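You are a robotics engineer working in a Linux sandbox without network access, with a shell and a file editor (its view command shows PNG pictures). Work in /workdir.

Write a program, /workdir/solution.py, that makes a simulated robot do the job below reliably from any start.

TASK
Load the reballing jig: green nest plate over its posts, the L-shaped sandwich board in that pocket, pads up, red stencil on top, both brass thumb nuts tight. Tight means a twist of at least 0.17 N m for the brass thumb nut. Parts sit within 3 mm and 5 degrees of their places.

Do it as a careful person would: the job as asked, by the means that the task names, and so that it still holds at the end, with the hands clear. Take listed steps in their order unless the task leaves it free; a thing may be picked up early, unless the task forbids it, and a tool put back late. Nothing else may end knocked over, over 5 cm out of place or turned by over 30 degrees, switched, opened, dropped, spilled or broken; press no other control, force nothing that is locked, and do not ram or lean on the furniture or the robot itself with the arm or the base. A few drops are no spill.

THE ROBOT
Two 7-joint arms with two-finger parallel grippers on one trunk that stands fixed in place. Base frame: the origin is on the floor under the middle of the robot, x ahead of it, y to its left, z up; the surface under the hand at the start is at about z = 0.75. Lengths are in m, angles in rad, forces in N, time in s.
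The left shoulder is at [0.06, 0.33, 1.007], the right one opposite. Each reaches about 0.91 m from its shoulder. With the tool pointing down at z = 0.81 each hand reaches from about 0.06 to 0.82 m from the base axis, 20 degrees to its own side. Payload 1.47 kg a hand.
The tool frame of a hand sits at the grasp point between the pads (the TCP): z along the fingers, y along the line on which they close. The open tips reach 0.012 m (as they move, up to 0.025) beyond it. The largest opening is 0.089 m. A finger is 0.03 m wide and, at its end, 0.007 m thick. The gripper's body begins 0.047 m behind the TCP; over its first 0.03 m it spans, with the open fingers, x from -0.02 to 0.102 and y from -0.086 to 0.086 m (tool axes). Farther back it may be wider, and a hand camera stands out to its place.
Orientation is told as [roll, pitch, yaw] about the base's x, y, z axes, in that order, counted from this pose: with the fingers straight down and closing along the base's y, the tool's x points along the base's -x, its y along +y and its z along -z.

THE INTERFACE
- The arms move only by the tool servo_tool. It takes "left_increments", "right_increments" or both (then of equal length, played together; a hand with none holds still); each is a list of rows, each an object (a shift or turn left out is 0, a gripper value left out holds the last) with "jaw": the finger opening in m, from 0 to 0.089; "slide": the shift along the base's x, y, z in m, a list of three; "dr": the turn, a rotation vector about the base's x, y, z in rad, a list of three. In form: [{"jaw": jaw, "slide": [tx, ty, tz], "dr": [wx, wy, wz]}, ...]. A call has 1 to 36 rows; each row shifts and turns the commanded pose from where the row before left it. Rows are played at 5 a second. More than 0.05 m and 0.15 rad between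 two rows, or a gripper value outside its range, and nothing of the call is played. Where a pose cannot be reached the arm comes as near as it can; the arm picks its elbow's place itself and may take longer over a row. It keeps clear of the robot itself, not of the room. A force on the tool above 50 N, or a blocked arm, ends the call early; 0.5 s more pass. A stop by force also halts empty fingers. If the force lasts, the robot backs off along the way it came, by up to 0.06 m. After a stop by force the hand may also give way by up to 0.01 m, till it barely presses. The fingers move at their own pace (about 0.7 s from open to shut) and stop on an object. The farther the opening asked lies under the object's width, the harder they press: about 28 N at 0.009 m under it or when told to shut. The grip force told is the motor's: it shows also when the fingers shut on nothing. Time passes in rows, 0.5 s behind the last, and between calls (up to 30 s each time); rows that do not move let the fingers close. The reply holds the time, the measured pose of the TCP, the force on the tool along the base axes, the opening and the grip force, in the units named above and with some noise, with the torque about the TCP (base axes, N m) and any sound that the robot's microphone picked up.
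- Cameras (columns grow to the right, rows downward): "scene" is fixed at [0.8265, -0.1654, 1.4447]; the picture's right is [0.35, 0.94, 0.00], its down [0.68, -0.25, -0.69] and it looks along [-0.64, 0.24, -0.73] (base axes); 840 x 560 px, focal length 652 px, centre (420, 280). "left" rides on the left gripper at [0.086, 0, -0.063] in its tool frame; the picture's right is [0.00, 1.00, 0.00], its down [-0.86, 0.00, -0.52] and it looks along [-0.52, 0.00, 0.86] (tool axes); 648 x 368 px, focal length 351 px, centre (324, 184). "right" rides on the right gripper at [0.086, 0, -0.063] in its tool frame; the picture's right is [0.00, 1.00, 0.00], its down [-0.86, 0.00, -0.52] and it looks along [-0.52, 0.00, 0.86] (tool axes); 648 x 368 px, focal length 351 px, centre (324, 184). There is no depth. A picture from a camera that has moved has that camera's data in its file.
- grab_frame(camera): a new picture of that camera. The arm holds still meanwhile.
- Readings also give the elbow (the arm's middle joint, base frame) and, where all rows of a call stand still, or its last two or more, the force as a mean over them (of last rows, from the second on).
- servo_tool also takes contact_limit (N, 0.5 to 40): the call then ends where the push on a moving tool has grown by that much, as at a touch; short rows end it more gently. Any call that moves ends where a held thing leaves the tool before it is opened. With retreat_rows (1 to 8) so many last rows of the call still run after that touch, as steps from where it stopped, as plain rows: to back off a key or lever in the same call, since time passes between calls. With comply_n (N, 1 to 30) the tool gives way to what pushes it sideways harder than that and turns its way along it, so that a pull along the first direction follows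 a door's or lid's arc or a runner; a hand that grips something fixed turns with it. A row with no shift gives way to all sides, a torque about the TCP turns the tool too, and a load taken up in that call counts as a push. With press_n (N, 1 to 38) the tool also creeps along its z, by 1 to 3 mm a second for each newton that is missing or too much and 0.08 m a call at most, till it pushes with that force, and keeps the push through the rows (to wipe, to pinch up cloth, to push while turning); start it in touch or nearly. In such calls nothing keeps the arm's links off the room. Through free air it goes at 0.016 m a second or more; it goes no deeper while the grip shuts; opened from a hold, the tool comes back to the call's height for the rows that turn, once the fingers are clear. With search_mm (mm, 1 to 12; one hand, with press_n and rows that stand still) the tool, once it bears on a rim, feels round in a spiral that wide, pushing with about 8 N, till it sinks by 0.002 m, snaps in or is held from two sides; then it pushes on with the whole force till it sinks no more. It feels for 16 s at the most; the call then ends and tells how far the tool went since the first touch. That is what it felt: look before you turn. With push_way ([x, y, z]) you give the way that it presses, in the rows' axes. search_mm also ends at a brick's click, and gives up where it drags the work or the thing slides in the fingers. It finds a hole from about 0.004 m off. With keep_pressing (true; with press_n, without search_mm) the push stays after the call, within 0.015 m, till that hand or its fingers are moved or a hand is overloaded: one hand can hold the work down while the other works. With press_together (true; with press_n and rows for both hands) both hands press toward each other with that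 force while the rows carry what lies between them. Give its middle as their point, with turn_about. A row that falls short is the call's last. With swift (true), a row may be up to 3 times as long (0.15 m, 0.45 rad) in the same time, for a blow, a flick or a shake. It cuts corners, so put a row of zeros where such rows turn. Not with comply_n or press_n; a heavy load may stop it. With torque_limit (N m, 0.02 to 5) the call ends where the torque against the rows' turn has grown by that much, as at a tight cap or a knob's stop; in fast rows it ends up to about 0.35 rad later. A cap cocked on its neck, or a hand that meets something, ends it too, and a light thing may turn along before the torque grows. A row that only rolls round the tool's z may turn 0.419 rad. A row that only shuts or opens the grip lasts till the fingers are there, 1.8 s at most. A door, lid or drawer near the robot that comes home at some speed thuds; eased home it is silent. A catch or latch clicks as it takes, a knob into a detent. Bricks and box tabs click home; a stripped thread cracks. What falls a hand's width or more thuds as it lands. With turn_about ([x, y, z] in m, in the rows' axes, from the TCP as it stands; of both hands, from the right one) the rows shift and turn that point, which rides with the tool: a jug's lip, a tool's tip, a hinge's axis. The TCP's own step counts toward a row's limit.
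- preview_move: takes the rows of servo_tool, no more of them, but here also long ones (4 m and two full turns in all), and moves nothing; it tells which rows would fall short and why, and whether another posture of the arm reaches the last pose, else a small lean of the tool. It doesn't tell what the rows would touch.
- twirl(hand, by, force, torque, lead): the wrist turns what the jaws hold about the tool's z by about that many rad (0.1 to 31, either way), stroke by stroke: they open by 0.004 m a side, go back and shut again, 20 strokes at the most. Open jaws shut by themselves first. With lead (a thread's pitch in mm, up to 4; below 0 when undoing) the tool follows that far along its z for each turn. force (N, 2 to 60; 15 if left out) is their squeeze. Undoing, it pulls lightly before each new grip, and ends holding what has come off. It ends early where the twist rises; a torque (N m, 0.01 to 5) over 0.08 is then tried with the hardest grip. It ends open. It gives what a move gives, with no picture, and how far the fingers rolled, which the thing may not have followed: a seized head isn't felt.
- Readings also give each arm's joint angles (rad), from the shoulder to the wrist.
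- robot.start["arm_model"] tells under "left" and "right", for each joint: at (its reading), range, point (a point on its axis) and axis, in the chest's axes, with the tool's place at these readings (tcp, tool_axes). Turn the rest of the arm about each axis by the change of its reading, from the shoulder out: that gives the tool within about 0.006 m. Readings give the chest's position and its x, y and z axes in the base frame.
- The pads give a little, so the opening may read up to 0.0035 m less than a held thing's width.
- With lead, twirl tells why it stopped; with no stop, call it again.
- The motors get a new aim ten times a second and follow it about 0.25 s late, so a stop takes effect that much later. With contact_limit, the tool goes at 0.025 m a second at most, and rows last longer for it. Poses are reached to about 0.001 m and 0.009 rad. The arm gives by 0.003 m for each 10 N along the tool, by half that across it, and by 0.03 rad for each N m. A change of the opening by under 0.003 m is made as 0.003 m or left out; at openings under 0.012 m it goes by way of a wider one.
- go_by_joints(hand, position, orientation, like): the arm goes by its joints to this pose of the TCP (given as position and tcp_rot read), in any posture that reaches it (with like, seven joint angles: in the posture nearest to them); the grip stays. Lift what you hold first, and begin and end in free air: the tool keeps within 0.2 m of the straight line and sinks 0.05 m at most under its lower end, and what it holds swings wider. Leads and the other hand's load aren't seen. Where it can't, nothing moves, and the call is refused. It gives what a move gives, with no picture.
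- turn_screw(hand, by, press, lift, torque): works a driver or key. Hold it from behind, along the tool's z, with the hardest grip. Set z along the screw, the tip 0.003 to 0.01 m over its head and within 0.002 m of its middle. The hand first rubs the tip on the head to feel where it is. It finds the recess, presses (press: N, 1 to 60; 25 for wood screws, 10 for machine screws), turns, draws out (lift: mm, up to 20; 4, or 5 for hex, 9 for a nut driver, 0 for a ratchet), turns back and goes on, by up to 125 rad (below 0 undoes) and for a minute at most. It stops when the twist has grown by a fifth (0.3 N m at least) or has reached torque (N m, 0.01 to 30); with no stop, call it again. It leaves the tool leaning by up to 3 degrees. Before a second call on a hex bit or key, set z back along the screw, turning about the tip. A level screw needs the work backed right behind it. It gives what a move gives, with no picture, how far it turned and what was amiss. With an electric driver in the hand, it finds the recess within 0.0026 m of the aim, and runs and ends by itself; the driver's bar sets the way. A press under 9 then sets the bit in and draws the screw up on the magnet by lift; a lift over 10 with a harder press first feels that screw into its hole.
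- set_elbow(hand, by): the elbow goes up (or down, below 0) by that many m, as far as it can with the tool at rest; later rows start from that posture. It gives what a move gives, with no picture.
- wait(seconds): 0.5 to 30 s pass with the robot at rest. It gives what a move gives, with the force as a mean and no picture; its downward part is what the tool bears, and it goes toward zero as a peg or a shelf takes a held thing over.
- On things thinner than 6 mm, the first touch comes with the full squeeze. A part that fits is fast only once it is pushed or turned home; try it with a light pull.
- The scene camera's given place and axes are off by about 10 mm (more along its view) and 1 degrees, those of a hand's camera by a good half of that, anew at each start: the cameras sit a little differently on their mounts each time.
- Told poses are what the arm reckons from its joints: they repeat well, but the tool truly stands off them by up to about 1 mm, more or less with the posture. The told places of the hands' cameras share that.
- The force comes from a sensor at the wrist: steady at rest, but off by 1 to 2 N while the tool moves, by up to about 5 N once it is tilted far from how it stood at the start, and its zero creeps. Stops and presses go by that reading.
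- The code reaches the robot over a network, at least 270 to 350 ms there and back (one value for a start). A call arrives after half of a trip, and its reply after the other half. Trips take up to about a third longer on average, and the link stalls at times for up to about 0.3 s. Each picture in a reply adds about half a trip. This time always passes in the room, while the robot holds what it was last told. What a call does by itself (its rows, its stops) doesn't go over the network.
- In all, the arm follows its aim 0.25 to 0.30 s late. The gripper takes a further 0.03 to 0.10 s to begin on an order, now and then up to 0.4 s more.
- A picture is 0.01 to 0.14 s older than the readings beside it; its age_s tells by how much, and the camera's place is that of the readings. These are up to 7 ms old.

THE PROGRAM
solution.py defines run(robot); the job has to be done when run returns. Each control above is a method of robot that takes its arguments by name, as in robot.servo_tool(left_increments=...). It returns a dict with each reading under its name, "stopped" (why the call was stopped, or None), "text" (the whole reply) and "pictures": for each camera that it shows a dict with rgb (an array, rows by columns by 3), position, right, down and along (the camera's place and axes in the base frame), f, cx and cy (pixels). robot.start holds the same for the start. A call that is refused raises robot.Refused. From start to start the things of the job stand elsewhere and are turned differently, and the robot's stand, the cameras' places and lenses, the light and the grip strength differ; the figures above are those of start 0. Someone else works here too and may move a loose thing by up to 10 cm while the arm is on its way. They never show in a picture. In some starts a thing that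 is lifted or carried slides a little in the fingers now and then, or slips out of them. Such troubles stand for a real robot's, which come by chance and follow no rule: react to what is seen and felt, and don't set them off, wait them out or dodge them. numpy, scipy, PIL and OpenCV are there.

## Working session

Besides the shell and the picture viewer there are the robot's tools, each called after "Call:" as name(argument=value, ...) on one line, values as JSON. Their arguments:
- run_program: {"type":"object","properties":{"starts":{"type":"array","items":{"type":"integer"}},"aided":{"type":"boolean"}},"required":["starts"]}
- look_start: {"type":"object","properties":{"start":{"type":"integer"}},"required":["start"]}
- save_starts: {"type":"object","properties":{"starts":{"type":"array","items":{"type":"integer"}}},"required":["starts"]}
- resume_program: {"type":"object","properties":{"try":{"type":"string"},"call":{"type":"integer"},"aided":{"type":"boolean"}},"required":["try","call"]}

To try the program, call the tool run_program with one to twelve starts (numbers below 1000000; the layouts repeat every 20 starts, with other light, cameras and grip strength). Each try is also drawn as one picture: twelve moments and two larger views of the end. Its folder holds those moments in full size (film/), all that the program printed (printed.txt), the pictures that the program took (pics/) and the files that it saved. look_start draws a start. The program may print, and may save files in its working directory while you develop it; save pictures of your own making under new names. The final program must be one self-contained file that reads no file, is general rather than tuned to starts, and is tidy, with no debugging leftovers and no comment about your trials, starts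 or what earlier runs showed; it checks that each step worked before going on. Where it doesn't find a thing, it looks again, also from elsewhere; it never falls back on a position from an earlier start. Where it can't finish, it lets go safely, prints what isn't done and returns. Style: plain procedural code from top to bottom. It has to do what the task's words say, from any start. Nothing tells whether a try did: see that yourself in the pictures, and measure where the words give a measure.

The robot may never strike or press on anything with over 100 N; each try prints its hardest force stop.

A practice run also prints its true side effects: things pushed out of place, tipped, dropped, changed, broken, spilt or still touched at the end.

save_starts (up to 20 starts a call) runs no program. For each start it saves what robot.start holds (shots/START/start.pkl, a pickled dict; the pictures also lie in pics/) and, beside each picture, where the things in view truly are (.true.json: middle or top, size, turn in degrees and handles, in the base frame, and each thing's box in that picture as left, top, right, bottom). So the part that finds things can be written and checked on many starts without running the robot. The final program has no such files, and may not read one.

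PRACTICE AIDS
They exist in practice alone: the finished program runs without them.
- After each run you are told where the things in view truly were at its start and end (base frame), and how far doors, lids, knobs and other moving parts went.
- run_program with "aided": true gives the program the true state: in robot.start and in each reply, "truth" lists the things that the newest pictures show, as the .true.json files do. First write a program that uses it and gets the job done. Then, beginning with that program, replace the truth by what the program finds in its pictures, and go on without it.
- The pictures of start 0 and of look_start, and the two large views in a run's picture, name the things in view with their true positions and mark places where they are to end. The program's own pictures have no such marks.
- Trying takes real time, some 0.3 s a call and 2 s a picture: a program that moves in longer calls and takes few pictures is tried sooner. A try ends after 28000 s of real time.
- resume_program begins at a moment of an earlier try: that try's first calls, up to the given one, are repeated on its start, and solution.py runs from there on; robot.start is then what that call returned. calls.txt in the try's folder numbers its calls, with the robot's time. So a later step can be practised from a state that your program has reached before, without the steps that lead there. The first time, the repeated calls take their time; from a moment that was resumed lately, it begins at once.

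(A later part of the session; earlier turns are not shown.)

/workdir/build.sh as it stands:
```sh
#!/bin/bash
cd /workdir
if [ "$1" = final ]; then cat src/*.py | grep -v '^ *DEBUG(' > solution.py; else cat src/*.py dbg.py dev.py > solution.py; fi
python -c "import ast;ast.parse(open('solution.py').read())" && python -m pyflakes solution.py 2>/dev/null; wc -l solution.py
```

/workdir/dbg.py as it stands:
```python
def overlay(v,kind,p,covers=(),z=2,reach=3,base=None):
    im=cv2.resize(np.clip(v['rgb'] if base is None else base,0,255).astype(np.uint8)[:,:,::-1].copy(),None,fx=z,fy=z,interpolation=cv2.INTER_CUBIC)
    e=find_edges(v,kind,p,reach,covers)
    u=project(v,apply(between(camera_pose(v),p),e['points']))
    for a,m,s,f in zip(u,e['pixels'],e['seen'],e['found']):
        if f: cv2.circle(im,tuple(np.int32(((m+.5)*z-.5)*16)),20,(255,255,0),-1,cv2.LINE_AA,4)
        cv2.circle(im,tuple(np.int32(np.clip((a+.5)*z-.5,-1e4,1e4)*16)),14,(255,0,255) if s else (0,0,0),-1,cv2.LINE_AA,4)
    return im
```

```bash
cd /workdir && cat src/f_handle.py src/g_load.py
```

```text
# ---------------------------------------------------------------- choosing a grip

# Where each kind of thing can be gripped: x and y in its frame, the turn of the closing line, and its width there.
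# The first is the grip for seating it.
GRIP_PLACES = {
    "jig": [(0, 0, 0, 0.074)],
    "nest": [(x, 0, 0, 0.055) for x in (0, 0.02, -0.02, 0.04, -0.04)],
    "stencil": [(x, 0, 0, 0.0556) for x in (0, 0.02, -0.02, 0.04, -0.04)],
    "board": [(x, 0, 0, 0.030) for x in (0.009, 0.015, 0.021, 0.027, 0.003, -0.003)]
    + [(x, 0.006, 0, 0.018) for x in (-0.019, -0.024, -0.029)]
    + [(0, y, math.pi / 2, 0.046) for y in (0.006, 0, 0.012, -0.006, 0.018)],
    "nut": [(0, 0, k * math.pi / 12, 0.024) for k in range(12)]}
# How far over a thing's underside the finger tips stay.
TIP_HEIGHT = {"jig": 0.004, "nest": 0.001, "stencil": 0.001, "board": 0.0008, "nut": 0.004}
# How much wider than a thing the fingers open, and how far they then keep from others: at ease, and in a tight spot.
PLAYS = ((0.012, 0.004), (0.006, 0.001))
# Turns of the hand about its closing line.
LEANS = (0, 0.12, -0.12, 0.24, -0.24, 0.36, -0.36)
MOST_TILT = 0.5
SQUEEZE = 0.010


def way_up(pose):
    """The steepest way along the pads of a hand in this pose."""
    up = UP - pose[:3, 1] * pose[2, 1]
    return up / (np.linalg.norm(up) + 1e-9)


def finger_points(width, opening):
    """Points on the underside of the space that the fingers sweep as they shut, and under the camera."""
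    rows = [(y, 0) for y in np.linspace(width / 2, opening / 2 + 0.007, 6)] + [(opening / 2 + 0.012, 0.018)]
    return np.array([(x, side * y, z - tip_depth(width)) for x in np.linspace(-0.015, 0.015, 11)
                     for y, z in rows for side in (1, -1)] + [(-0.102, y, 0.04) for y in (-0.025, 0.025)])


def bite(name, pose, width):
    """On how many of their points, 2 mm apart, the pads of a hand in this pose bear on a thing; the lesser of the two."""
    counts = []
    for side in (1, -1):
        pad = [(x, side * (width / 2 - 0.002), z - tip_depth(width))
               for x in np.linspace(-0.013, 0.013, 14) for z in (0.0033, 0.005, 0.007)]
        points = apply(between(state["things"][name], pose), pad)
        inside = [((points > low) & (points < high)).all(axis=1) for _, low, high in boxes_of(name, pose)]
        counts.append(np.any(inside, axis=0).sum())
    return min(counts)


def grip_pose(name, grip):
    """The hand's pose for a grip, as deep as the things round about allow; None if that is too shallow or too steep."""
    kind = kind_of(name)
    x, y, turn, width = grip["place"]
    middle = SIZE[kind][2] / 2
    pose = state["things"][name] @ level(x, y, middle, turn + grip["side"])
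    if abs(pose[2, 1]) > math.sin(MOST_TILT):
        return None
    up = way_up(pose)
    pose[:3, 0], pose[:3, 2] = np.cross(pose[:3, 1], up), up
    pose = pose @ frame((0, 0, TIP_HEIGHT[kind] - middle), (0, grip["lean"], 0)) @ frame((0, 0, tip_depth(width)))
    points = apply(pose, finger_points(width, width + grip["play"])) - 0.0004 * up
    room = room_under(points, up, boxes_round(name, grip["margin"]), TABLE + TIP_HEIGHT[kind] - 0.0004)
    pose = shifted(pose, max(0, -room) * up)
    return pose if bite(name, pose, width) >= 3 else None


def hand_for(hand, name, place, held):
    """The hand's pose that puts a held thing at a place. A nut is turned as it suits the wrist."""
    if kind_of(name) == "nut":
        place = place @ level(0, 0, 0, bearing(hand, place) + math.pi - yaw_of(place @ np.linalg.inv(held)))
    return place @ np.linalg.inv(held)


def laying_pose(hand, name, place, held):
    """The hand's pose that lays a held thing on the bench, as level as the hand can tilt for that."""
    pose = hand_for(hand, name, place, held)
    heading = level(*pose[:3, 3], yaw_of(pose))
    tilt = turn_of(between(heading, pose))
    pose = heading @ frame(turn=tilt * min(1, MOST_TILT / (np.linalg.norm(tilt) + 1e-9)))
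    pose = shifted(pose, place[:3, 3] - (pose @ held)[:3, 3])
    return shifted(pose, [0, 0, TABLE - corners_of(name, pose @ held)[:, 2].min()])


def choose_grip(name, goal, seating):
    """The hand and grip that best suit both ends of the way, with the camera over the low, known part of the bench."""
    kind, thing = kind_of(name), state["things"][name]
    if seating and not lies_flat(thing):
        return None, None
    places = GRIP_PLACES[kind][:1] if seating and kind != "nut" else GRIP_PLACES[kind]
    middle = np.mean([pose[:2, 3] for pose in state["things"].values()], axis=0) - [0.05, 0]
    options = []
    for place, side, lean, (play, margin) in product(places, (0, math.pi), LEANS[:1] if seating else LEANS, PLAYS):
        grip = {"place": place, "side": side, "lean": lean, "play": play, "margin": margin}
        start = grip_pose(name, grip)
        if start is None:
            continue
        held = between(start, thing)
        outreach = math.dist(apply(start, CAMERA_ON_HAND)[:2], middle) - math.dist(start[:2, 3], middle)
        failures = sum(gap(start, pose) < 0.01 and abs(wrap(yaw_of(start) - yaw_of(pose))) < 0.3 for pose in state["failed grips"])
        cost = (12 * outreach + 3 * failures + 3 * (play < PLAYS[0][0]) + 12 / bite(name, start, place[3])
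                + 40 * math.hypot(*place[:2]) + (30 if kind == "board" else 10) * tilt_of(held))
        for hand in HANDS:
            end = hand_for(hand, name, goal, held) if seating else laying_pose(hand, name, goal, held)
            strains = [strain(hand, at_height(pose, CARRY_HEIGHT)) for pose in (start, end)]
            if max(strains) <= 1:
                options.append((cost + sum(value ** 3 for value in strains) + 20 * tilt_of(end @ held), hand, grip))
    return min(options, key=lambda option: option[0], default=(0, None, None))[1:]


# ---------------------------------------------------------------- picking up and setting down

def holds():
    """Whether the fingers are still shut on what they took."""
    hand, width = state["holding"]["hand"], state["holding"]["width"]
    return abs(reading(hand, "grip_width") - width + 0.001) < 0.004 and reading(hand, "grasp_force") > 8


def reach_down(hand, name, goal, width, opening):
    """Lower the open fingers round a thing. On the bench they feel for its top, which tells how long they truly are."""
    up, tips = way_up(goal), TIP_HEIGHT[kind_of(name)]
    sag = tip_depth(width) - tip_depth(opening)
    lowest = apply(goal, finger_points(width, opening))[:, 2].min()
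    height = goal[2, 3] + state["tip error"][hand]
    if lies_flat(state["things"][name]) and lowest < TABLE + tips + 0.0002:
        short = lower(hand, height - tips - sag - 0.005, 3.0, 0.0015) - (height - tips - sag)
        DEBUG("touch", short, reading(hand, "contact_force"))
        if abs(short) < 0.002:
            state["tip error"][hand] += short
            short = 0
        rise(hand, sag + max(tips - short, 0.0005))
        return
    lower(hand, height, 3.0, 0.0015, up)
    if state["reply"]["stopped"]:
        rise(hand, sag + 0.0003, up=up)
        return
    for _ in range(3):
        if abs(height - hand_pose(hand)[2, 3]) > 0.0003:
            rise(hand, height - hand_pose(hand)[2, 3], up=up)


def grasp(hand, name, grip):
    """Shut the fingers on a loose thing. Tells whether they hold it."""
    width = grip["place"][3]
    opening = width + grip["play"]
    clear = 0.022 if name != "jig" and lies_flat(state["things"][name]) else 0.05
    goal = grip_pose(name, grip)
    if not travel(hand, shifted(goal, clear * way_up(goal)), opening):
        state["failed grips"].append(goal)
        return False
    view = look(hand)
    moved = measure(view, name)
    goal = grip_pose(name, grip)
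    if moved is None or moved > 0.01 or goal is None:
        return False
    if name == "board" and state["pads"] is None:
        state["pads"] = pad_pattern(view, state["things"][name])
    align(hand, shifted(goal, (clear - 0.008) * way_up(goal)))
    reach_down(hand, name, goal, width, opening)
    x, _, z = between(goal, hand_pose(hand))[:3, 3]
    held = between(goal @ frame((x, 0, z)), state["things"][name])
    DEBUG("reached", grip, x, z - state["tip error"][hand], _p(held))
    if bite(name, goal @ frame((x, 0, z - state["tip error"][hand] - 0.0002)), width) >= 2:
        set_opening(hand, width - SQUEEZE)
        state["holding"] = {"hand": hand, "name": name, "width": width, "held": held}
        if holds():
            return True
        state["holding"] = None
        if reading(hand, "grasp_force") > 8:
            set_opening(hand, min(reading(hand, "grip_width") + 0.005, opening))
    print(f"The fingers didn't get hold of the {name}.")
    state["failed grips"].append(goal)
    rise(hand, clear, 0.005, way_up(goal))
    return False


def lost():
    """Note that what was held has left the fingers: it is looked for under them first."""
    hand, name = state["holding"]["hand"], state["holding"]["name"]
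    print(f"The {name} has slipped out of the fingers.")
    state["holding"] = None
    record(name, level(*hand_pose(hand)[:2, 3], TABLE, yaw_of(hand_pose(hand))))
    rise(hand, max(0.01, CRUISE_HEIGHT - hand_pose(hand)[2, 3]), 0.01)


def release():
    hand = state["holding"]["hand"]
    set_opening(hand, state["holding"]["width"] + 0.008)
    state["holding"] = None
    rise(hand, max(0.02, CARRY_HEIGHT - 0.01 - hand_pose(hand)[2, 3]))


def take(name, goal, seating):
    """Look at a loose thing, grip it in a way that also suits the goal, and lift it. Tells whether it is held."""
    hand, grip = choose_grip(name, goal, seating)
    if hand is not None:
        locate(hand, name, yaw_of(grip_pose(name, grip)))
        hand, grip = choose_grip(name, goal, seating)
    if hand is None or not grasp(hand, name, grip):
        return False
    if name != "jig":
        lowest = corners_of(name, state["things"][name])[:, 2].min()
        rise(hand, max(0.02, safe_height() - 0.027 - lowest), 0.015)
    if not holds():
        lost()
    return state["holding"] is not None


def distance_to(name, pose, points):
    """The level distance from points to a thing in this pose; below 0 inside it."""
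    local = abs(apply(np.linalg.inv(level(*pose[:3, 3], yaw_of(pose))), points)[..., :2])
    if kind_of(name) == "nut":
        return np.linalg.norm(local, axis=-1) - SIZE["nut"][0] / 2
    outside = local - np.array(SIZE[kind_of(name)][:2]) / 2
    return np.linalg.norm(np.maximum(outside, 0), axis=-1) + np.minimum(outside.max(axis=-1), 0)


def others_on_bench(name):
    """The jig and the things that aren't on it, but for the named one, as (name, pose)."""
    return [(other, pose) for other, pose in state["things"].items()
            if other != name and (other == "jig" or other not in state["loaded"])]


def footprint(name, yaw):
    """Points round the origin that a thing turned like this takes up, with the open fingers beside it."""
    length, width, _ = SIZE[kind_of(name)]
    areas = [(np.eye(4), length / 2 + 0.006, width / 2 + 0.006)]
    areas += [(level(x, y, 0, turn), 0.02, across / 2 + 0.017) for x, y, turn, across in GRIP_PLACES[kind_of(name)]]
    return np.vstack([apply(level(0, 0, 0, yaw) @ pose, list(product(np.linspace(-a, a, 15), np.linspace(-b, b, 15), [0])))
                      for pose, a, b in areas])


def free_places(name, pose, others):
    """Poses on the bare bench, turned like this pose and nearest to it first, that keep clear of the others."""
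    free = state["bare"].copy()
    for other, place in others_on_bench(None):
        free |= (distance_to(other, place, BENCH_GRID) < 0.012) & lies_flat(place)
    free = cv2.morphologyEx(np.uint8(free), cv2.MORPH_CLOSE, np.ones((2, 2), np.uint8))
    for other, place in others:
        free[distance_to(other, place, BENCH_GRID) < 0.003] = 0
    brush = np.zeros((51, 51), np.uint8)
    cells = np.int32(np.round(footprint(name, yaw_of(pose))[:, 1::-1] / GRID_STEP)) + 25
    cv2.fillConvexPoly(brush, cv2.convexHull(cells), 1)
    points = BENCH_GRID[cv2.erode(free, brush, borderValue=0) > 0]
    return (level(*point, yaw_of(pose)) for point in points[np.argsort(np.linalg.norm(points - pose[:3, 3], axis=1))])


def set_down(place=None):
    """Lay what is held on the bench: at this place, or else at a free one nearby."""
    hand, name, held = (state["holding"][key] for key in ("hand", "name", "held"))
    taken = others_on_bench(name)
    for _ in range(5):
        if place is None:
            near = free_places(name, hand_pose(hand) @ held, taken)
            place = next((pose for pose in near if strain(hand, laying_pose(hand, name, pose, held)) < 0.9),
                         state["things"][name])
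        goal = laying_pose(hand, name, place, held)
        if travel(hand, shifted(goal, [0, 0, 0.015])):
            lower(hand, goal[2, 3] - 0.012, 4.0)
        if not holds():
            return lost()
        if hand_pose(hand)[2, 3] < goal[2, 3] + 0.003 + 0.015 * tilt_of(goal):
            break
        taken.append((name, place))
        place = None
    record(name, level(*(hand_pose(hand) @ held)[:2, 3], TABLE, yaw_of(hand_pose(hand) @ held)))
    release()


def hands_in_reach(pose):
    """How many of the hands can work over this place."""
    return sum(strain(hand, level(*pose[:2, 3], CARRY_HEIGHT, bearing(hand, pose) + math.pi)) < 0.97 for hand in HANDS)


def move_aside(name, keep_clear=()):
    """Lay a loose thing flat at a free place that both hands reach."""
    places = free_places(name, state["things"][name], others_on_bench(name) + list(keep_clear))
    place = next((pose for pose in places if hands_in_reach(shifted(pose, [0.02, 0, 0])) == 2), None)
    if place is None:
        raise RuntimeError(f"I see no free place for the {name}")
    if take(name, place, False):
        set_down(place)


def jig_in_reach(jig):
    return hands_in_reach(jig) == 2 and all(hands_in_reach(jig @ frame(seat)) for seat in SEAT.values())


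def bring_jig_near():
    """Slide the jig toward the robot, no farther than needed for the hands to work over it."""
    for _ in range(8):
        jig = state["things"]["jig"]
        if jig_in_reach(jig):
            return
        place = next((pose for pose in free_places("jig", jig, []) if jig_in_reach(shifted(pose, [0.003, 0, 0]))), None)
        if place is None:
            break
        way = [shifted(jig, part * (place[:3, 3] - jig[:3, 3])) for part in (0.5, 1)]
        swept = np.vstack([footprint("jig", yaw_of(jig)) + pose[:3, 3] for pose in way])
        blockers = [other for other, pose in others_on_bench("jig") if distance_to(other, pose, swept).min() < 0]
        DEBUG("jig to", _p(place), blockers)
        if blockers:
            move_aside(blockers[0], [("jig", pose) for pose in way])
        elif take("jig", place, False):
            hand, held = state["holding"]["hand"], state["holding"]["held"]
            move(hand, place @ np.linalg.inv(held), step=0.004, contact_limit=20)
            record("jig", hand_pose(hand) @ held)
            release()
            inspect_jig()
    raise RuntimeError("I can't bring the jig within reach")


# ---------------------------------------------------------------- loading the jig

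TORQUE = 0.23
PITCH = 1.0
NUT_OPENING = 0.036
# A nut slips over its post till its underside is at this height; then the thread takes it.
THREAD_START = 0.0428


def pose_in_hand(view):
    """Measure how the held thing sits in the fingers; None if it can't be made out."""
    hand, name, held = (state["holding"][key] for key in ("hand", "name", "held"))
    kind, guess = kind_of(name), hand_pose(hand) @ held
    pitch = 1e-6 if kind == "nut" else 0.1
    pose, _ = fit(view, kind, guess, np.array([0.005, 1e-6, 0.002, 1e-6, pitch, 1e-6]), (20, 10, 5))
    pose, share = fit(view, kind, pose, np.array([0.005, 0.001, 0.002, 1e-6, pitch, 0.01]), (3, 2.5))
    if name == "board":
        pose, share = fit_pads(view, [guess, pose])
    DEBUG("in hand", name, view, pose, share, between(hand_pose(hand), pose))
    return between(hand_pose(hand), pose) if share > 0.6 else None


def seating_pose():
    """The hand's pose that puts the held thing in its seat."""
    hand, name, held = (state["holding"][key] for key in ("hand", "name", "held"))
    return hand_for(hand, name, seat_of(name), held)


def bring_over(height):
    """Carry what is held over its seat, with its underside at this height on the jig. Tells whether it is there."""
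    hand, name = state["holding"]["hand"], state["holding"]["name"]
    aside = -0.03 if kind_of(name) == "nut" else 0
    travel(hand, at_height(seating_pose() @ frame((aside, 0, 0)), CARRY_HEIGHT))
    for attempt in range(7):
        if not holds():
            return False
        view = look(hand)
        held = pose_in_hand(view)
        if held is None:
            print(f"The {name} doesn't sit well in the fingers.")
            return False
        state["holding"]["held"] = held
        moved = measure(view, "jig", boxes_of(name, hand_pose(hand) @ held, 0.002))
        if attempt == 0 and (moved is None or moved > 0.02):
            print("The jig isn't seen where it was.")
            return False
        goal = shifted(seating_pose(), [0, 0, height - SEAT[name][2]])
        if tilt_of(goal) > 0.25 or strain(hand, goal) > 1.05:
            return False
        if attempt > 0 and gap(goal, hand_pose(hand)) < 0.0006 and np.linalg.norm(turn_of(between(goal, hand_pose(hand)))) < 0.015:
            break
        if attempt == 0 and move(hand, at_height(goal, CARRY_HEIGHT))["stopped"]:
            return False
        if attempt == 0 and move(hand, goal, step=0.005, contact_limit=6)["stopped"]:
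            return False
        align(hand, goal)
    return holds()


def nut_height(hand, name, expected):
    """How high a nut's underside stands on its post, in the jig's frame; the post's top if it isn't seen there."""
    view = look(hand)
    measure(view, "jig", boxes_of(name, seat_of(name) @ frame((0, 0, 0.005)), (0.002, 0.002, 0.009)))
    guess = at_height(seat_of(name), TABLE + expected)
    pose, share = fit(view, "nut", guess, np.array([0.0001, 0.0005, 0.01, 1e-6, 1e-6, 1e-6]), (16, 8, 3, 2.5))
    DEBUG("nut height", name, view, pose, share, between(guess, pose))
    return pose[2, 3] - TABLE if share > 0.5 else POST_TOP


def insert():
    """Lower what is held into its seat, or a nut onto the start of its thread. Tells whether it went in."""
    hand, name = state["holding"]["hand"], state["holding"]["name"]
    nut = kind_of(name) == "nut"
    end, force, step, allowed = (THREAD_START, 4.0, 0.001, 0.0015) if nut else (SEAT[name][2], 10.0, 0.0015, 0.0025)
    for attempt in range(3):
        if not bring_over(0.029 if name == "board" else POST_TOP + 0.003):
            return False
        home = seating_pose()[2, 3] - SEAT[name][2] + end
        short = lower(hand, home - 0.004, force, step) - home
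        DEBUG("lowered", name, short)
        if short > allowed and name != "board" and holds():
            play(hand, [{"slide": [0, 0, 0]}] * 2, press_n=8, search_mm=2 + attempt)
            rise(hand, 0.002)
            short = lower(hand, hand_pose(hand)[2, 3] - 0.005 if nut else home - 0.004, force, step) - home
            DEBUG("searched", short)
        if not holds():
            return False
        if nut:
            short = nut_height(hand, name, end) - end
        if short < allowed:
            return True
        print(f"The {name} stopped {1000 * short:.0f} mm short.")
    return False


def is_seated(hand, name):
    """Look whether the board or a plate lies flat in its seat."""
    travel(hand, viewpoint(hand, seat_of(name), CARRY_HEIGHT, yaw_of(hand_pose(hand))))
    view = look(hand)
    if name == "board":
        measure(view, "jig")
    seat = seat_of(name)
    pose, share = refit(view, name, seat, stack_covers(state["things"]["jig"]))
    off = between(seat, pose)
    DEBUG("seated", name, view, pose, share, off, stack_covers(state["things"]["jig"]))
    flat = abs(off[2, 3]) < (0.0012 if name == "board" else 0.002) and tilt_of(off) < 0.03
    return share > 0.6 and flat and gap(seat, pose) < 0.005 and abs(yaw_of(off)) < 0.06


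def centre_on_post(hand, name):
    """Put the open fingers round a nut on its post, with the wrist in the middle of its range."""
    held = frame((0, 0, -0.006 - tip_depth(SIZE["nut"][0])))
    goal = hand_for(hand, name, seat_of(name), held)
    if gap(goal, hand_pose(hand)) > 0.004:
        travel(hand, shifted(goal, [0, 0, 0.005]), NUT_OPENING)
    move(hand, level(*hand_pose(hand)[:3, 3], yaw_of(goal)), NUT_OPENING)
    measure(look(hand), "jig", boxes_of(name, seat_of(name) @ frame((0, 0, 0.003)), (0.002, 0.002, 0.007)))
    align(hand, hand_for(hand, name, seat_of(name), held))


def screw_down(hand, name):
    """Turn a nut that stands on its post till it is tight on the stencil. Tells whether it is; if not, it is undone."""
    turned = 0
    for _ in range(8):
        centre_on_post(hand, name)
        reply = note(state["robot"].twirl(hand=hand, by=13, force=20, torque=TORQUE, lead=PITCH))
        DEBUG("twirl", reply["fingers rolled"], reply["strokes"], reply["stopped"])
        turned += abs(reply["fingers rolled"])
        if "nothing" in (reply["stopped"] or ""):
            return False
        if "torque asked for" in (reply["stopped"] or ""):
            centre_on_post(hand, name)
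            rise(hand, 0.015)
            if nut_height(hand, name, SEAT[name][2]) < SEAT[name][2] + 0.0018:
                return True
            break
    while turned > -math.pi:
        centre_on_post(hand, name)
        note(state["robot"].twirl(hand=hand, by=-13, force=30, lead=-PITCH))
        turned -= 13
        if reading(hand, "grasp_force") > 8:
            set_opening(hand, NUT_OPENING)
            break
    return False


def at_seat(name):
    """Whether a thing was last seen in its seat, or a nut on its post."""
    off = between(seat_of(name), state["things"][name])
    if kind_of(name) == "nut":
        return math.hypot(*off[:2, 3]) < 0.004 and off[2, 3] < 0.009 and tilt_of(off) < 0.2
    return np.linalg.norm(off[:3, 3]) < 0.004 and np.linalg.norm(turn_of(off)) < 0.05


def place(name):
    """Take a thing that lies flat on the bench to its seat and let go of it. Gives the hand that did so, or None."""
    if not take(name, seat_of(name), True):
        return None
    hand = state["holding"]["hand"]
    if not insert():
        set_down() if holds() else lost()
        return None
    record(name, seat_of(name))
    if kind_of(name) == "nut":
        set_opening(hand, NUT_OPENING)
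        state["holding"] = None
    else:
        release()
    return hand


def mount(name):
    """Put a part in its place on the jig, with new tries where it slips, jams or is moved."""
    doubts = 0
    for attempt in range(24):
        hand = None
        if at_seat(name) and doubts < 2:
            hand = nearer_hand(seat_of(name))
        elif choose_grip(name, seat_of(name), True)[0] is None:
            move_aside(name)
        else:
            doubts = 0
            hand = place(name)
        if hand is not None:
            if screw_down(hand, name) if kind_of(name) == "nut" else is_seated(hand, name):
                state["loaded"].append(name)
                record(name, seat_of(name))
                print(f"The {name} is in its place.")
                return
            print(f"The {name} doesn't sit right.")
            doubts += 1
        hand = nearer_hand(state["things"][name])
        locate(hand, name, bearing(hand, state["things"][name]) + math.pi + (0.3, -0.9, 0.9, -0.3)[attempt % 4])
        if lies_flat(state["things"][name]):
            inspect_jig()
            bring_jig_near()
    raise RuntimeError(f"I can't get the {name} into its place")


def pair_nuts():
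    """Give each post the nut that lies nearer to it."""
    things = state["things"]
    kept, swapped = (gap(things[a], seat_of("nut 1")) ** 2 + gap(things[b], seat_of("nut 2")) ** 2
                     for a, b in (("nut 1", "nut 2"), ("nut 2", "nut 1")))
    if swapped < kept:
        things["nut 1"], things["nut 2"] = things["nut 2"], things["nut 1"]


def run(robot):
    state.update({"robot": robot, "reply": robot.start, "things": {}, "loaded": ["jig"], "holding": None, "pads": None,
                  "doubted": [], "failed grips": [], "parked": set(), "calibrated": set(),
                  "bare": np.zeros(BENCH_GRID.shape[:2], bool),
                  "tip error": {hand: 0.001 for hand in HANDS},
                  "offset": {hand: np.zeros(3) for hand in HANDS},
                  "camera error": {camera: np.eye(4) for camera in HANDS + ("scene",)}})
    try:
        survey(["nest", "stencil", "jig", "board", "nut 1", "nut 2"])
        first_seen = dict(state["things"])
        for hand in HANDS:
            prepare(hand)
        inspect_jig()
        correct_scene_camera(first_seen)
        bring_jig_near()
        for name in ("nest", "board", "stencil"):
            mount(name)
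        pair_nuts()
        for name in ("nut 1", "nut 2"):
            mount(name)
    except (RuntimeError, robot.Refused) as trouble:
        print("Stopped:", trouble)
        if state["holding"]:
            set_down()
    for hand in HANDS:
        park(hand)
    undone = [name for name in SEAT if name not in state["loaded"]]
    print("Not done: " + ", ".join(undone) if undone else "The jig is loaded and both nuts are tight.")
```

```bash
cd /workdir && ./build.sh && cat s.sh && cat lib.py m.py x1.py
```

```text
1468 solution.py
#!/bin/bash
# summary of a run's logs
for d in runs/$(printf %03d $1)_*; do echo "== $d"; grep -v -E '^\[[0-9]+\] (#|survey|touch|gripped|held|twirl)|^camera|^   \.' $d/debug.txt | cut -c1-${2:-110} | tr '\n' '|' | sed 's/|/ | /g' | fold -w 4000; echo; done
import pickle,glob
for f in sorted(glob.glob('src/*.py')): exec(open(f).read())
exec(open('dbg.py').read())
np.set_printoptions(precision=4,suppress=True,linewidth=200)
state['camera error']={c:np.eye(4) for c in ['scene','left','right']}
def DEBUG(*a): pass
def P(pose): return "%s %s" % (np.round(pose[:3, 3] * 1000, 1), np.round(np.degrees(turn_of(pose)), 2))
def views(n,s='*'):
    V=pickle.load(open(glob.glob('runs/%03d_start%s'%(n,s))[0]+'/views.pkl','rb'))
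    for v in V:
        v['rgb']=np.float32(v['rgb']); v['layers']={}
        state['camera error'][v['camera']]=v['error']
    return V
def crop(v,pose,half,z=5,img=None):
    u=project(v,apply(between(camera_pose(v),pose),[[0,0,0.003]]))[0]
    M=np.array([[z,0,half*z-(u[0]+.5)*z+z/2],[0,z,half*z-(u[1]+.5)*z+z/2]])
    im=np.clip(v['rgb'] if img is None else np.repeat(img[...,None],3,2),0,255).astype(np.uint8)[:,:,::-1]
    return cv2.warpAffine(np.ascontiguousarray(im),M,(2*half*z,2*half*z),flags=cv2.INTER_CUBIC),M
def mark(im,M,v,kind,p,covers=()):
    e=find_edges(v,kind,p,3,covers)
    u=project(v,apply(between(camera_pose(v),p),e['points']))
    for a,m,s,f in zip(u,e['pixels'],e['seen'],e['found']):
        if f: cv2.circle(im,tuple(np.int32((M@[*m,1])*16)),28,(255,255,0),-1,cv2.LINE_AA,4)
        cv2.circle(im,tuple(np.int32((M@[*a,1])*16)),20,(255,0,255) if s else (0,0,0),-1,cv2.LINE_AA,4)
    return im
import sys,cv2,numpy as np,glob
d=glob.glob('runs/%03d_start%s'%(int(sys.argv[1]),sys.argv[2]))[0]
ims=[cv2.imread('%s/o%03d.jpg'%(d,int(n))) for n in sys.argv[3:]]
ims=[cv2.resize(i,(972,552),interpolation=cv2.INTER_AREA) for i in ims]
if len(ims)%2 and len(ims)>1: ims.append(ims[0]*0)
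cv2.imwrite('v/a.png',np.vstack([np.hstack(ims[i:i+2]) for i in range(0,len(ims),2)]))

def setup(robot):
    state.update({"robot": robot, "reply": robot.start, "things": {}, "loaded": ["jig","nest","board","stencil","nut 1"], "refuted": [], "failed grips": [],
                  "parked": {"left"}, "calibrated": set(HANDS), "offset": {"left": np.array([0,-0.0019,0.001]), "right": np.array([0.0011,-0.0005,0])},
                  "camera error": {"scene": np.eye(4), "left": frame(np.array([1.5,-1,-.3])/1e3, np.radians([-.18,-.13,.11])), "right": frame(np.array([-5.9,-2.8,-.4])/1e3, np.radians([-.25,.52,-.15]))}})
    state["things"]["jig"]=level(.4146,.0215,.75,np.radians(91.04))
def show(tag,h="right"):
    r=state["reply"]
    print(tag,_p(level(0,0,0,0)@hand_pose(h)),"F",reading(h,"contact_force"),r.get(h+"_mean force"),"M",reading(h,"moment"),"q7",reading(h,"joint angles")[6],reading(h,"grip_width"),(r["stopped"] or "")[:70])
def tw(h,**k):
    r=note(state["robot"].twirl(hand=h,**k)); show("twirl %s %s %s"%(k,r.get("fingers rolled"),r.get("strokes"))); 
    for l in r["text"].split("\n"):
        if "sound" in l or "heard" in l: print(l)
def run(robot):
    setup(robot); h="right"
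    note(robot.wait(seconds=0.5)); show("start")
    rise(h,0.004); show("up")
    move(h,shifted(hand_pose(h),[0.001,0.0005,0])); 
    lower(h,0.818,4.0,0.001); show("touch")
    r=play(h,[{"slide":[0,0,0]}]*2,press_n=8,search_mm=4); show("search"); print([l for l in r["text"].split("\n") if not l.startswith(("left_","right_","chest"))])
    look(h)
    tw(h,by=25,force=20,torque=0.22,lead=1.0); print(list(state["reply"].keys()))
    look(h)
    tw(h,by=20,force=20,torque=0.22,lead=1.0)
    look(h)
    for lim in (0.15,0.2,0.25,0.3):
        set_opening(h,0.014); note(robot.wait(seconds=0.5)); show("gripped")
        play(h,[{"dr":[0,0,-0.01]}]*30+[{"slide":[0,0,0]}]*2,torque_limit=lim); show("limit %s"%lim)
        note(robot.wait(seconds=0.5)); show("  wait")
        set_opening(h,0.034)
    look(h)
```

Call:
run_program(starts=[28,39,30])

```text
start 28: the program ran to its end; ended at 812 s after 302 calls; force stops 0; side effects: none; picture: runs/019_start28/film.png
truly, at the start (base frame, m): green nest plate middle [0.503, 0.067, 0.755], turned -102.0 degrees; sandwich board middle [0.363, -0.042, 0.752], turned 28.0 degrees; red stencil middle [0.411, -0.281, 0.754], turned 62.0 degrees; brass thumb nut middle [0.329, -0.154, 0.757], turned 112.0 degrees; brass thumb nut middle [0.429, 0.099, 0.757], turned -158.0 degrees; board brush middle [0.59, -0.278, 0.753], turned 121.0 degrees; press weight middle [0.665, -0.34, 0.776], turned 66.0 degrees; old phone screen middle [0.61, -0.485, 0.751], turned 90.0 degrees; drinking glass middle [0.562, 0.205, 0.793], turned 90.0 degrees; battery charger plug middle [0.63, 0.29, 0.806], turned 0.0 degrees; reballing jig middle [0.465, -0.08, 0.774], turned -90.0 degrees; yellow spudger middle [0.76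, -0.453, 0.757], turned 90.0 degrees; logic board middle [0.61, -0.615, 0.751], turned 92.0 degrees; steel parts dish middle [0.665, -0.165, 0.758], turned 90.0 degrees; plastic pry card middle [0.766, -0.453, 0.753], turned 90.0 degrees; blunt opening shim middle [0.787, -0.331, 0.754], turned 90.0 degrees
truly, at the end (base frame, m): green nest plate middle [0.463, -0.081, 0.773], turned -91.0 degrees; red stencil middle [0.463, -0.08, 0.783], turned -91.0 degrees; brass thumb nut middle [0.462, -0.12, 0.794], turned -8.0 degrees; brass thumb nut middle [0.464, -0.042, 0.794], turned -100.0 degrees; battery charger plug middle [0.63, 0.29, 0.806], turned 0.0 degrees; drinking glass middle [0.562, 0.205, 0.793], turned 90.0 degrees; old phone screen middle [0.61, -0.485, 0.751], turned 90.0 degrees; board brush middle [0.59, -0.278, 0.753], turned 121.0 degrees
truly, parts that move: right mat lid turns from 0 (shut) to 150 (open) degrees: -0 at the start, -0 to -0 on the way, -0 at the end; middle mat lid turns from 0 (shut) to 150 (open) degrees: -0 at the start, -0 to -0 on the way, -0 at the end; third right small parts cabinet drawer slides from 0 (shut) to 125 (open) mm: 0 at the start, 0 to 0 on the way, 0 at the end
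The left camera fits its views to 0.60 px.
The right camera fits its views to 0.35 px.
The nest has slipped out of the fingers.
The nest has slipped out of the fingers.
The nest is in its place.
The board is in its place.
The stencil is in its place.
The nut 1 is in its place.
The nut 2 is in its place.
The jig is loaded and both nuts are tight.

start 39: the program ran to its end; ended at 899 s after 338 calls; force stops 0; side effects: none; picture: runs/019_start39/film.png
truly, at the start (base frame, m): green nest plate middle [0.691, 0.187, 0.755], turned -103.0 degrees; sandwich board middle [0.609, 0.197, 0.752], turned 149.0 degrees; red stencil middle [0.653, -0.225, 0.754], turned 174.0 degrees; brass thumb nut middle [0.612, 0.065, 0.757], turned -150.0 degrees; brass thumb nut middle [0.578, -0.059, 0.757], turned 77.0 degrees; reballing jig middle [0.715, 0.02, 0.774], turned -90.0 degrees
truly, at the end (base frame, m): green nest plate middle [0.673, 0.005, 0.773], turned -90.0 degrees; red stencil middle [0.673, 0.005, 0.783], turned -90.0 degrees; brass thumb nut middle [0.673, 0.044, 0.794], turned -140.0 degrees; brass thumb nut middle [0.673, -0.034, 0.794], turned 15.0 degrees
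truly, parts that move: third right small parts cabinet drawer slides from 0 (shut) to 125 (open) mm: 0 at the start, 0 to 0 on the way, 0 at the end
The left camera fits its views to 0.40 px.
The right camera fits its views to 0.30 px.
The nest is in its place.
The board is in its place.
The stencil is in its place.
The nut 1 is in its place.
The nut 2 is in its place.
The jig is loaded and both nuts are tight.

start 30: the program ran to its end; ended at 787 s after 266 calls; force stops 0; side effects: none; picture: runs/019_start30/film.png
truly, at the start (base frame, m): green nest plate middle [0.436, 0.23, 0.755], turned 107.0 degrees; sandwich board middle [0.321, -0.143, 0.752], turned 32.0 degrees; red stencil middle [0.365, 0.026, 0.754], turned -91.0 degrees; brass thumb nut middle [0.294, 0.226, 0.757], turned -35.0 degrees; brass thumb nut middle [0.512, 0.243, 0.757], turned 151.0 degrees; reballing jig middle [0.465, 0.07, 0.774], turned -90.0 degrees; drinking glass middle [0.562, 0.355, 0.793], turned 90.0 degrees; board brush middle [0.59, -0.128, 0.753], turned 121.0 degrees; battery charger plug middle [0.63, 0.44, 0.806], turned 0.0 degrees; polishing cloth middle [0.614, 0.106, 0.75], its own corners [[0.699, 0.066, 0.751], [0.653, 0.186, 0.75], [0.532, 0.146, 0.751], [0.578, 0.026, 0.75]], 100% lying open; steel parts dish middle [0.665, -0.015, 0.758], turned 90.0 degrees; press weight middle [0.665, -0.19, 0.776], turned 66.0 degrees
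truly, at the end (base frame, m): green nest plate middle [0.463, 0.072, 0.773], turned -90.0 degrees; red stencil middle [0.463, 0.073, 0.783], turned -90.0 degrees; brass thumb nut middle [0.463, 0.034, 0.794], turned 59.0 degrees; brass thumb nut middle [0.463, 0.112, 0.794], turned -125.0 degrees; drinking glass middle [0.562, 0.355, 0.793], turned 90.0 degrees; old phone screen middle [0.61, -0.335, 0.751], turned 90.0 degrees
truly, parts that move: second right small parts cabinet drawer slides from 0 (shut) to 125 (open) mm: 0 at the start, 0 to 0 on the way, 0 at the end; third right small parts cabinet drawer slides from 0 (shut) to 125 (open) mm: 0 at the start, 0 to 0 on the way, 0 at the end
The left camera fits its views to 0.41 px.
The right camera fits its views to 0.29 px.
The nest is in its place.
The board is in its place.
The stencil is in its place.
The nut 1 is in its place.
The nut 2 is in its place.
The jig is loaded and both nuts are tight.
```

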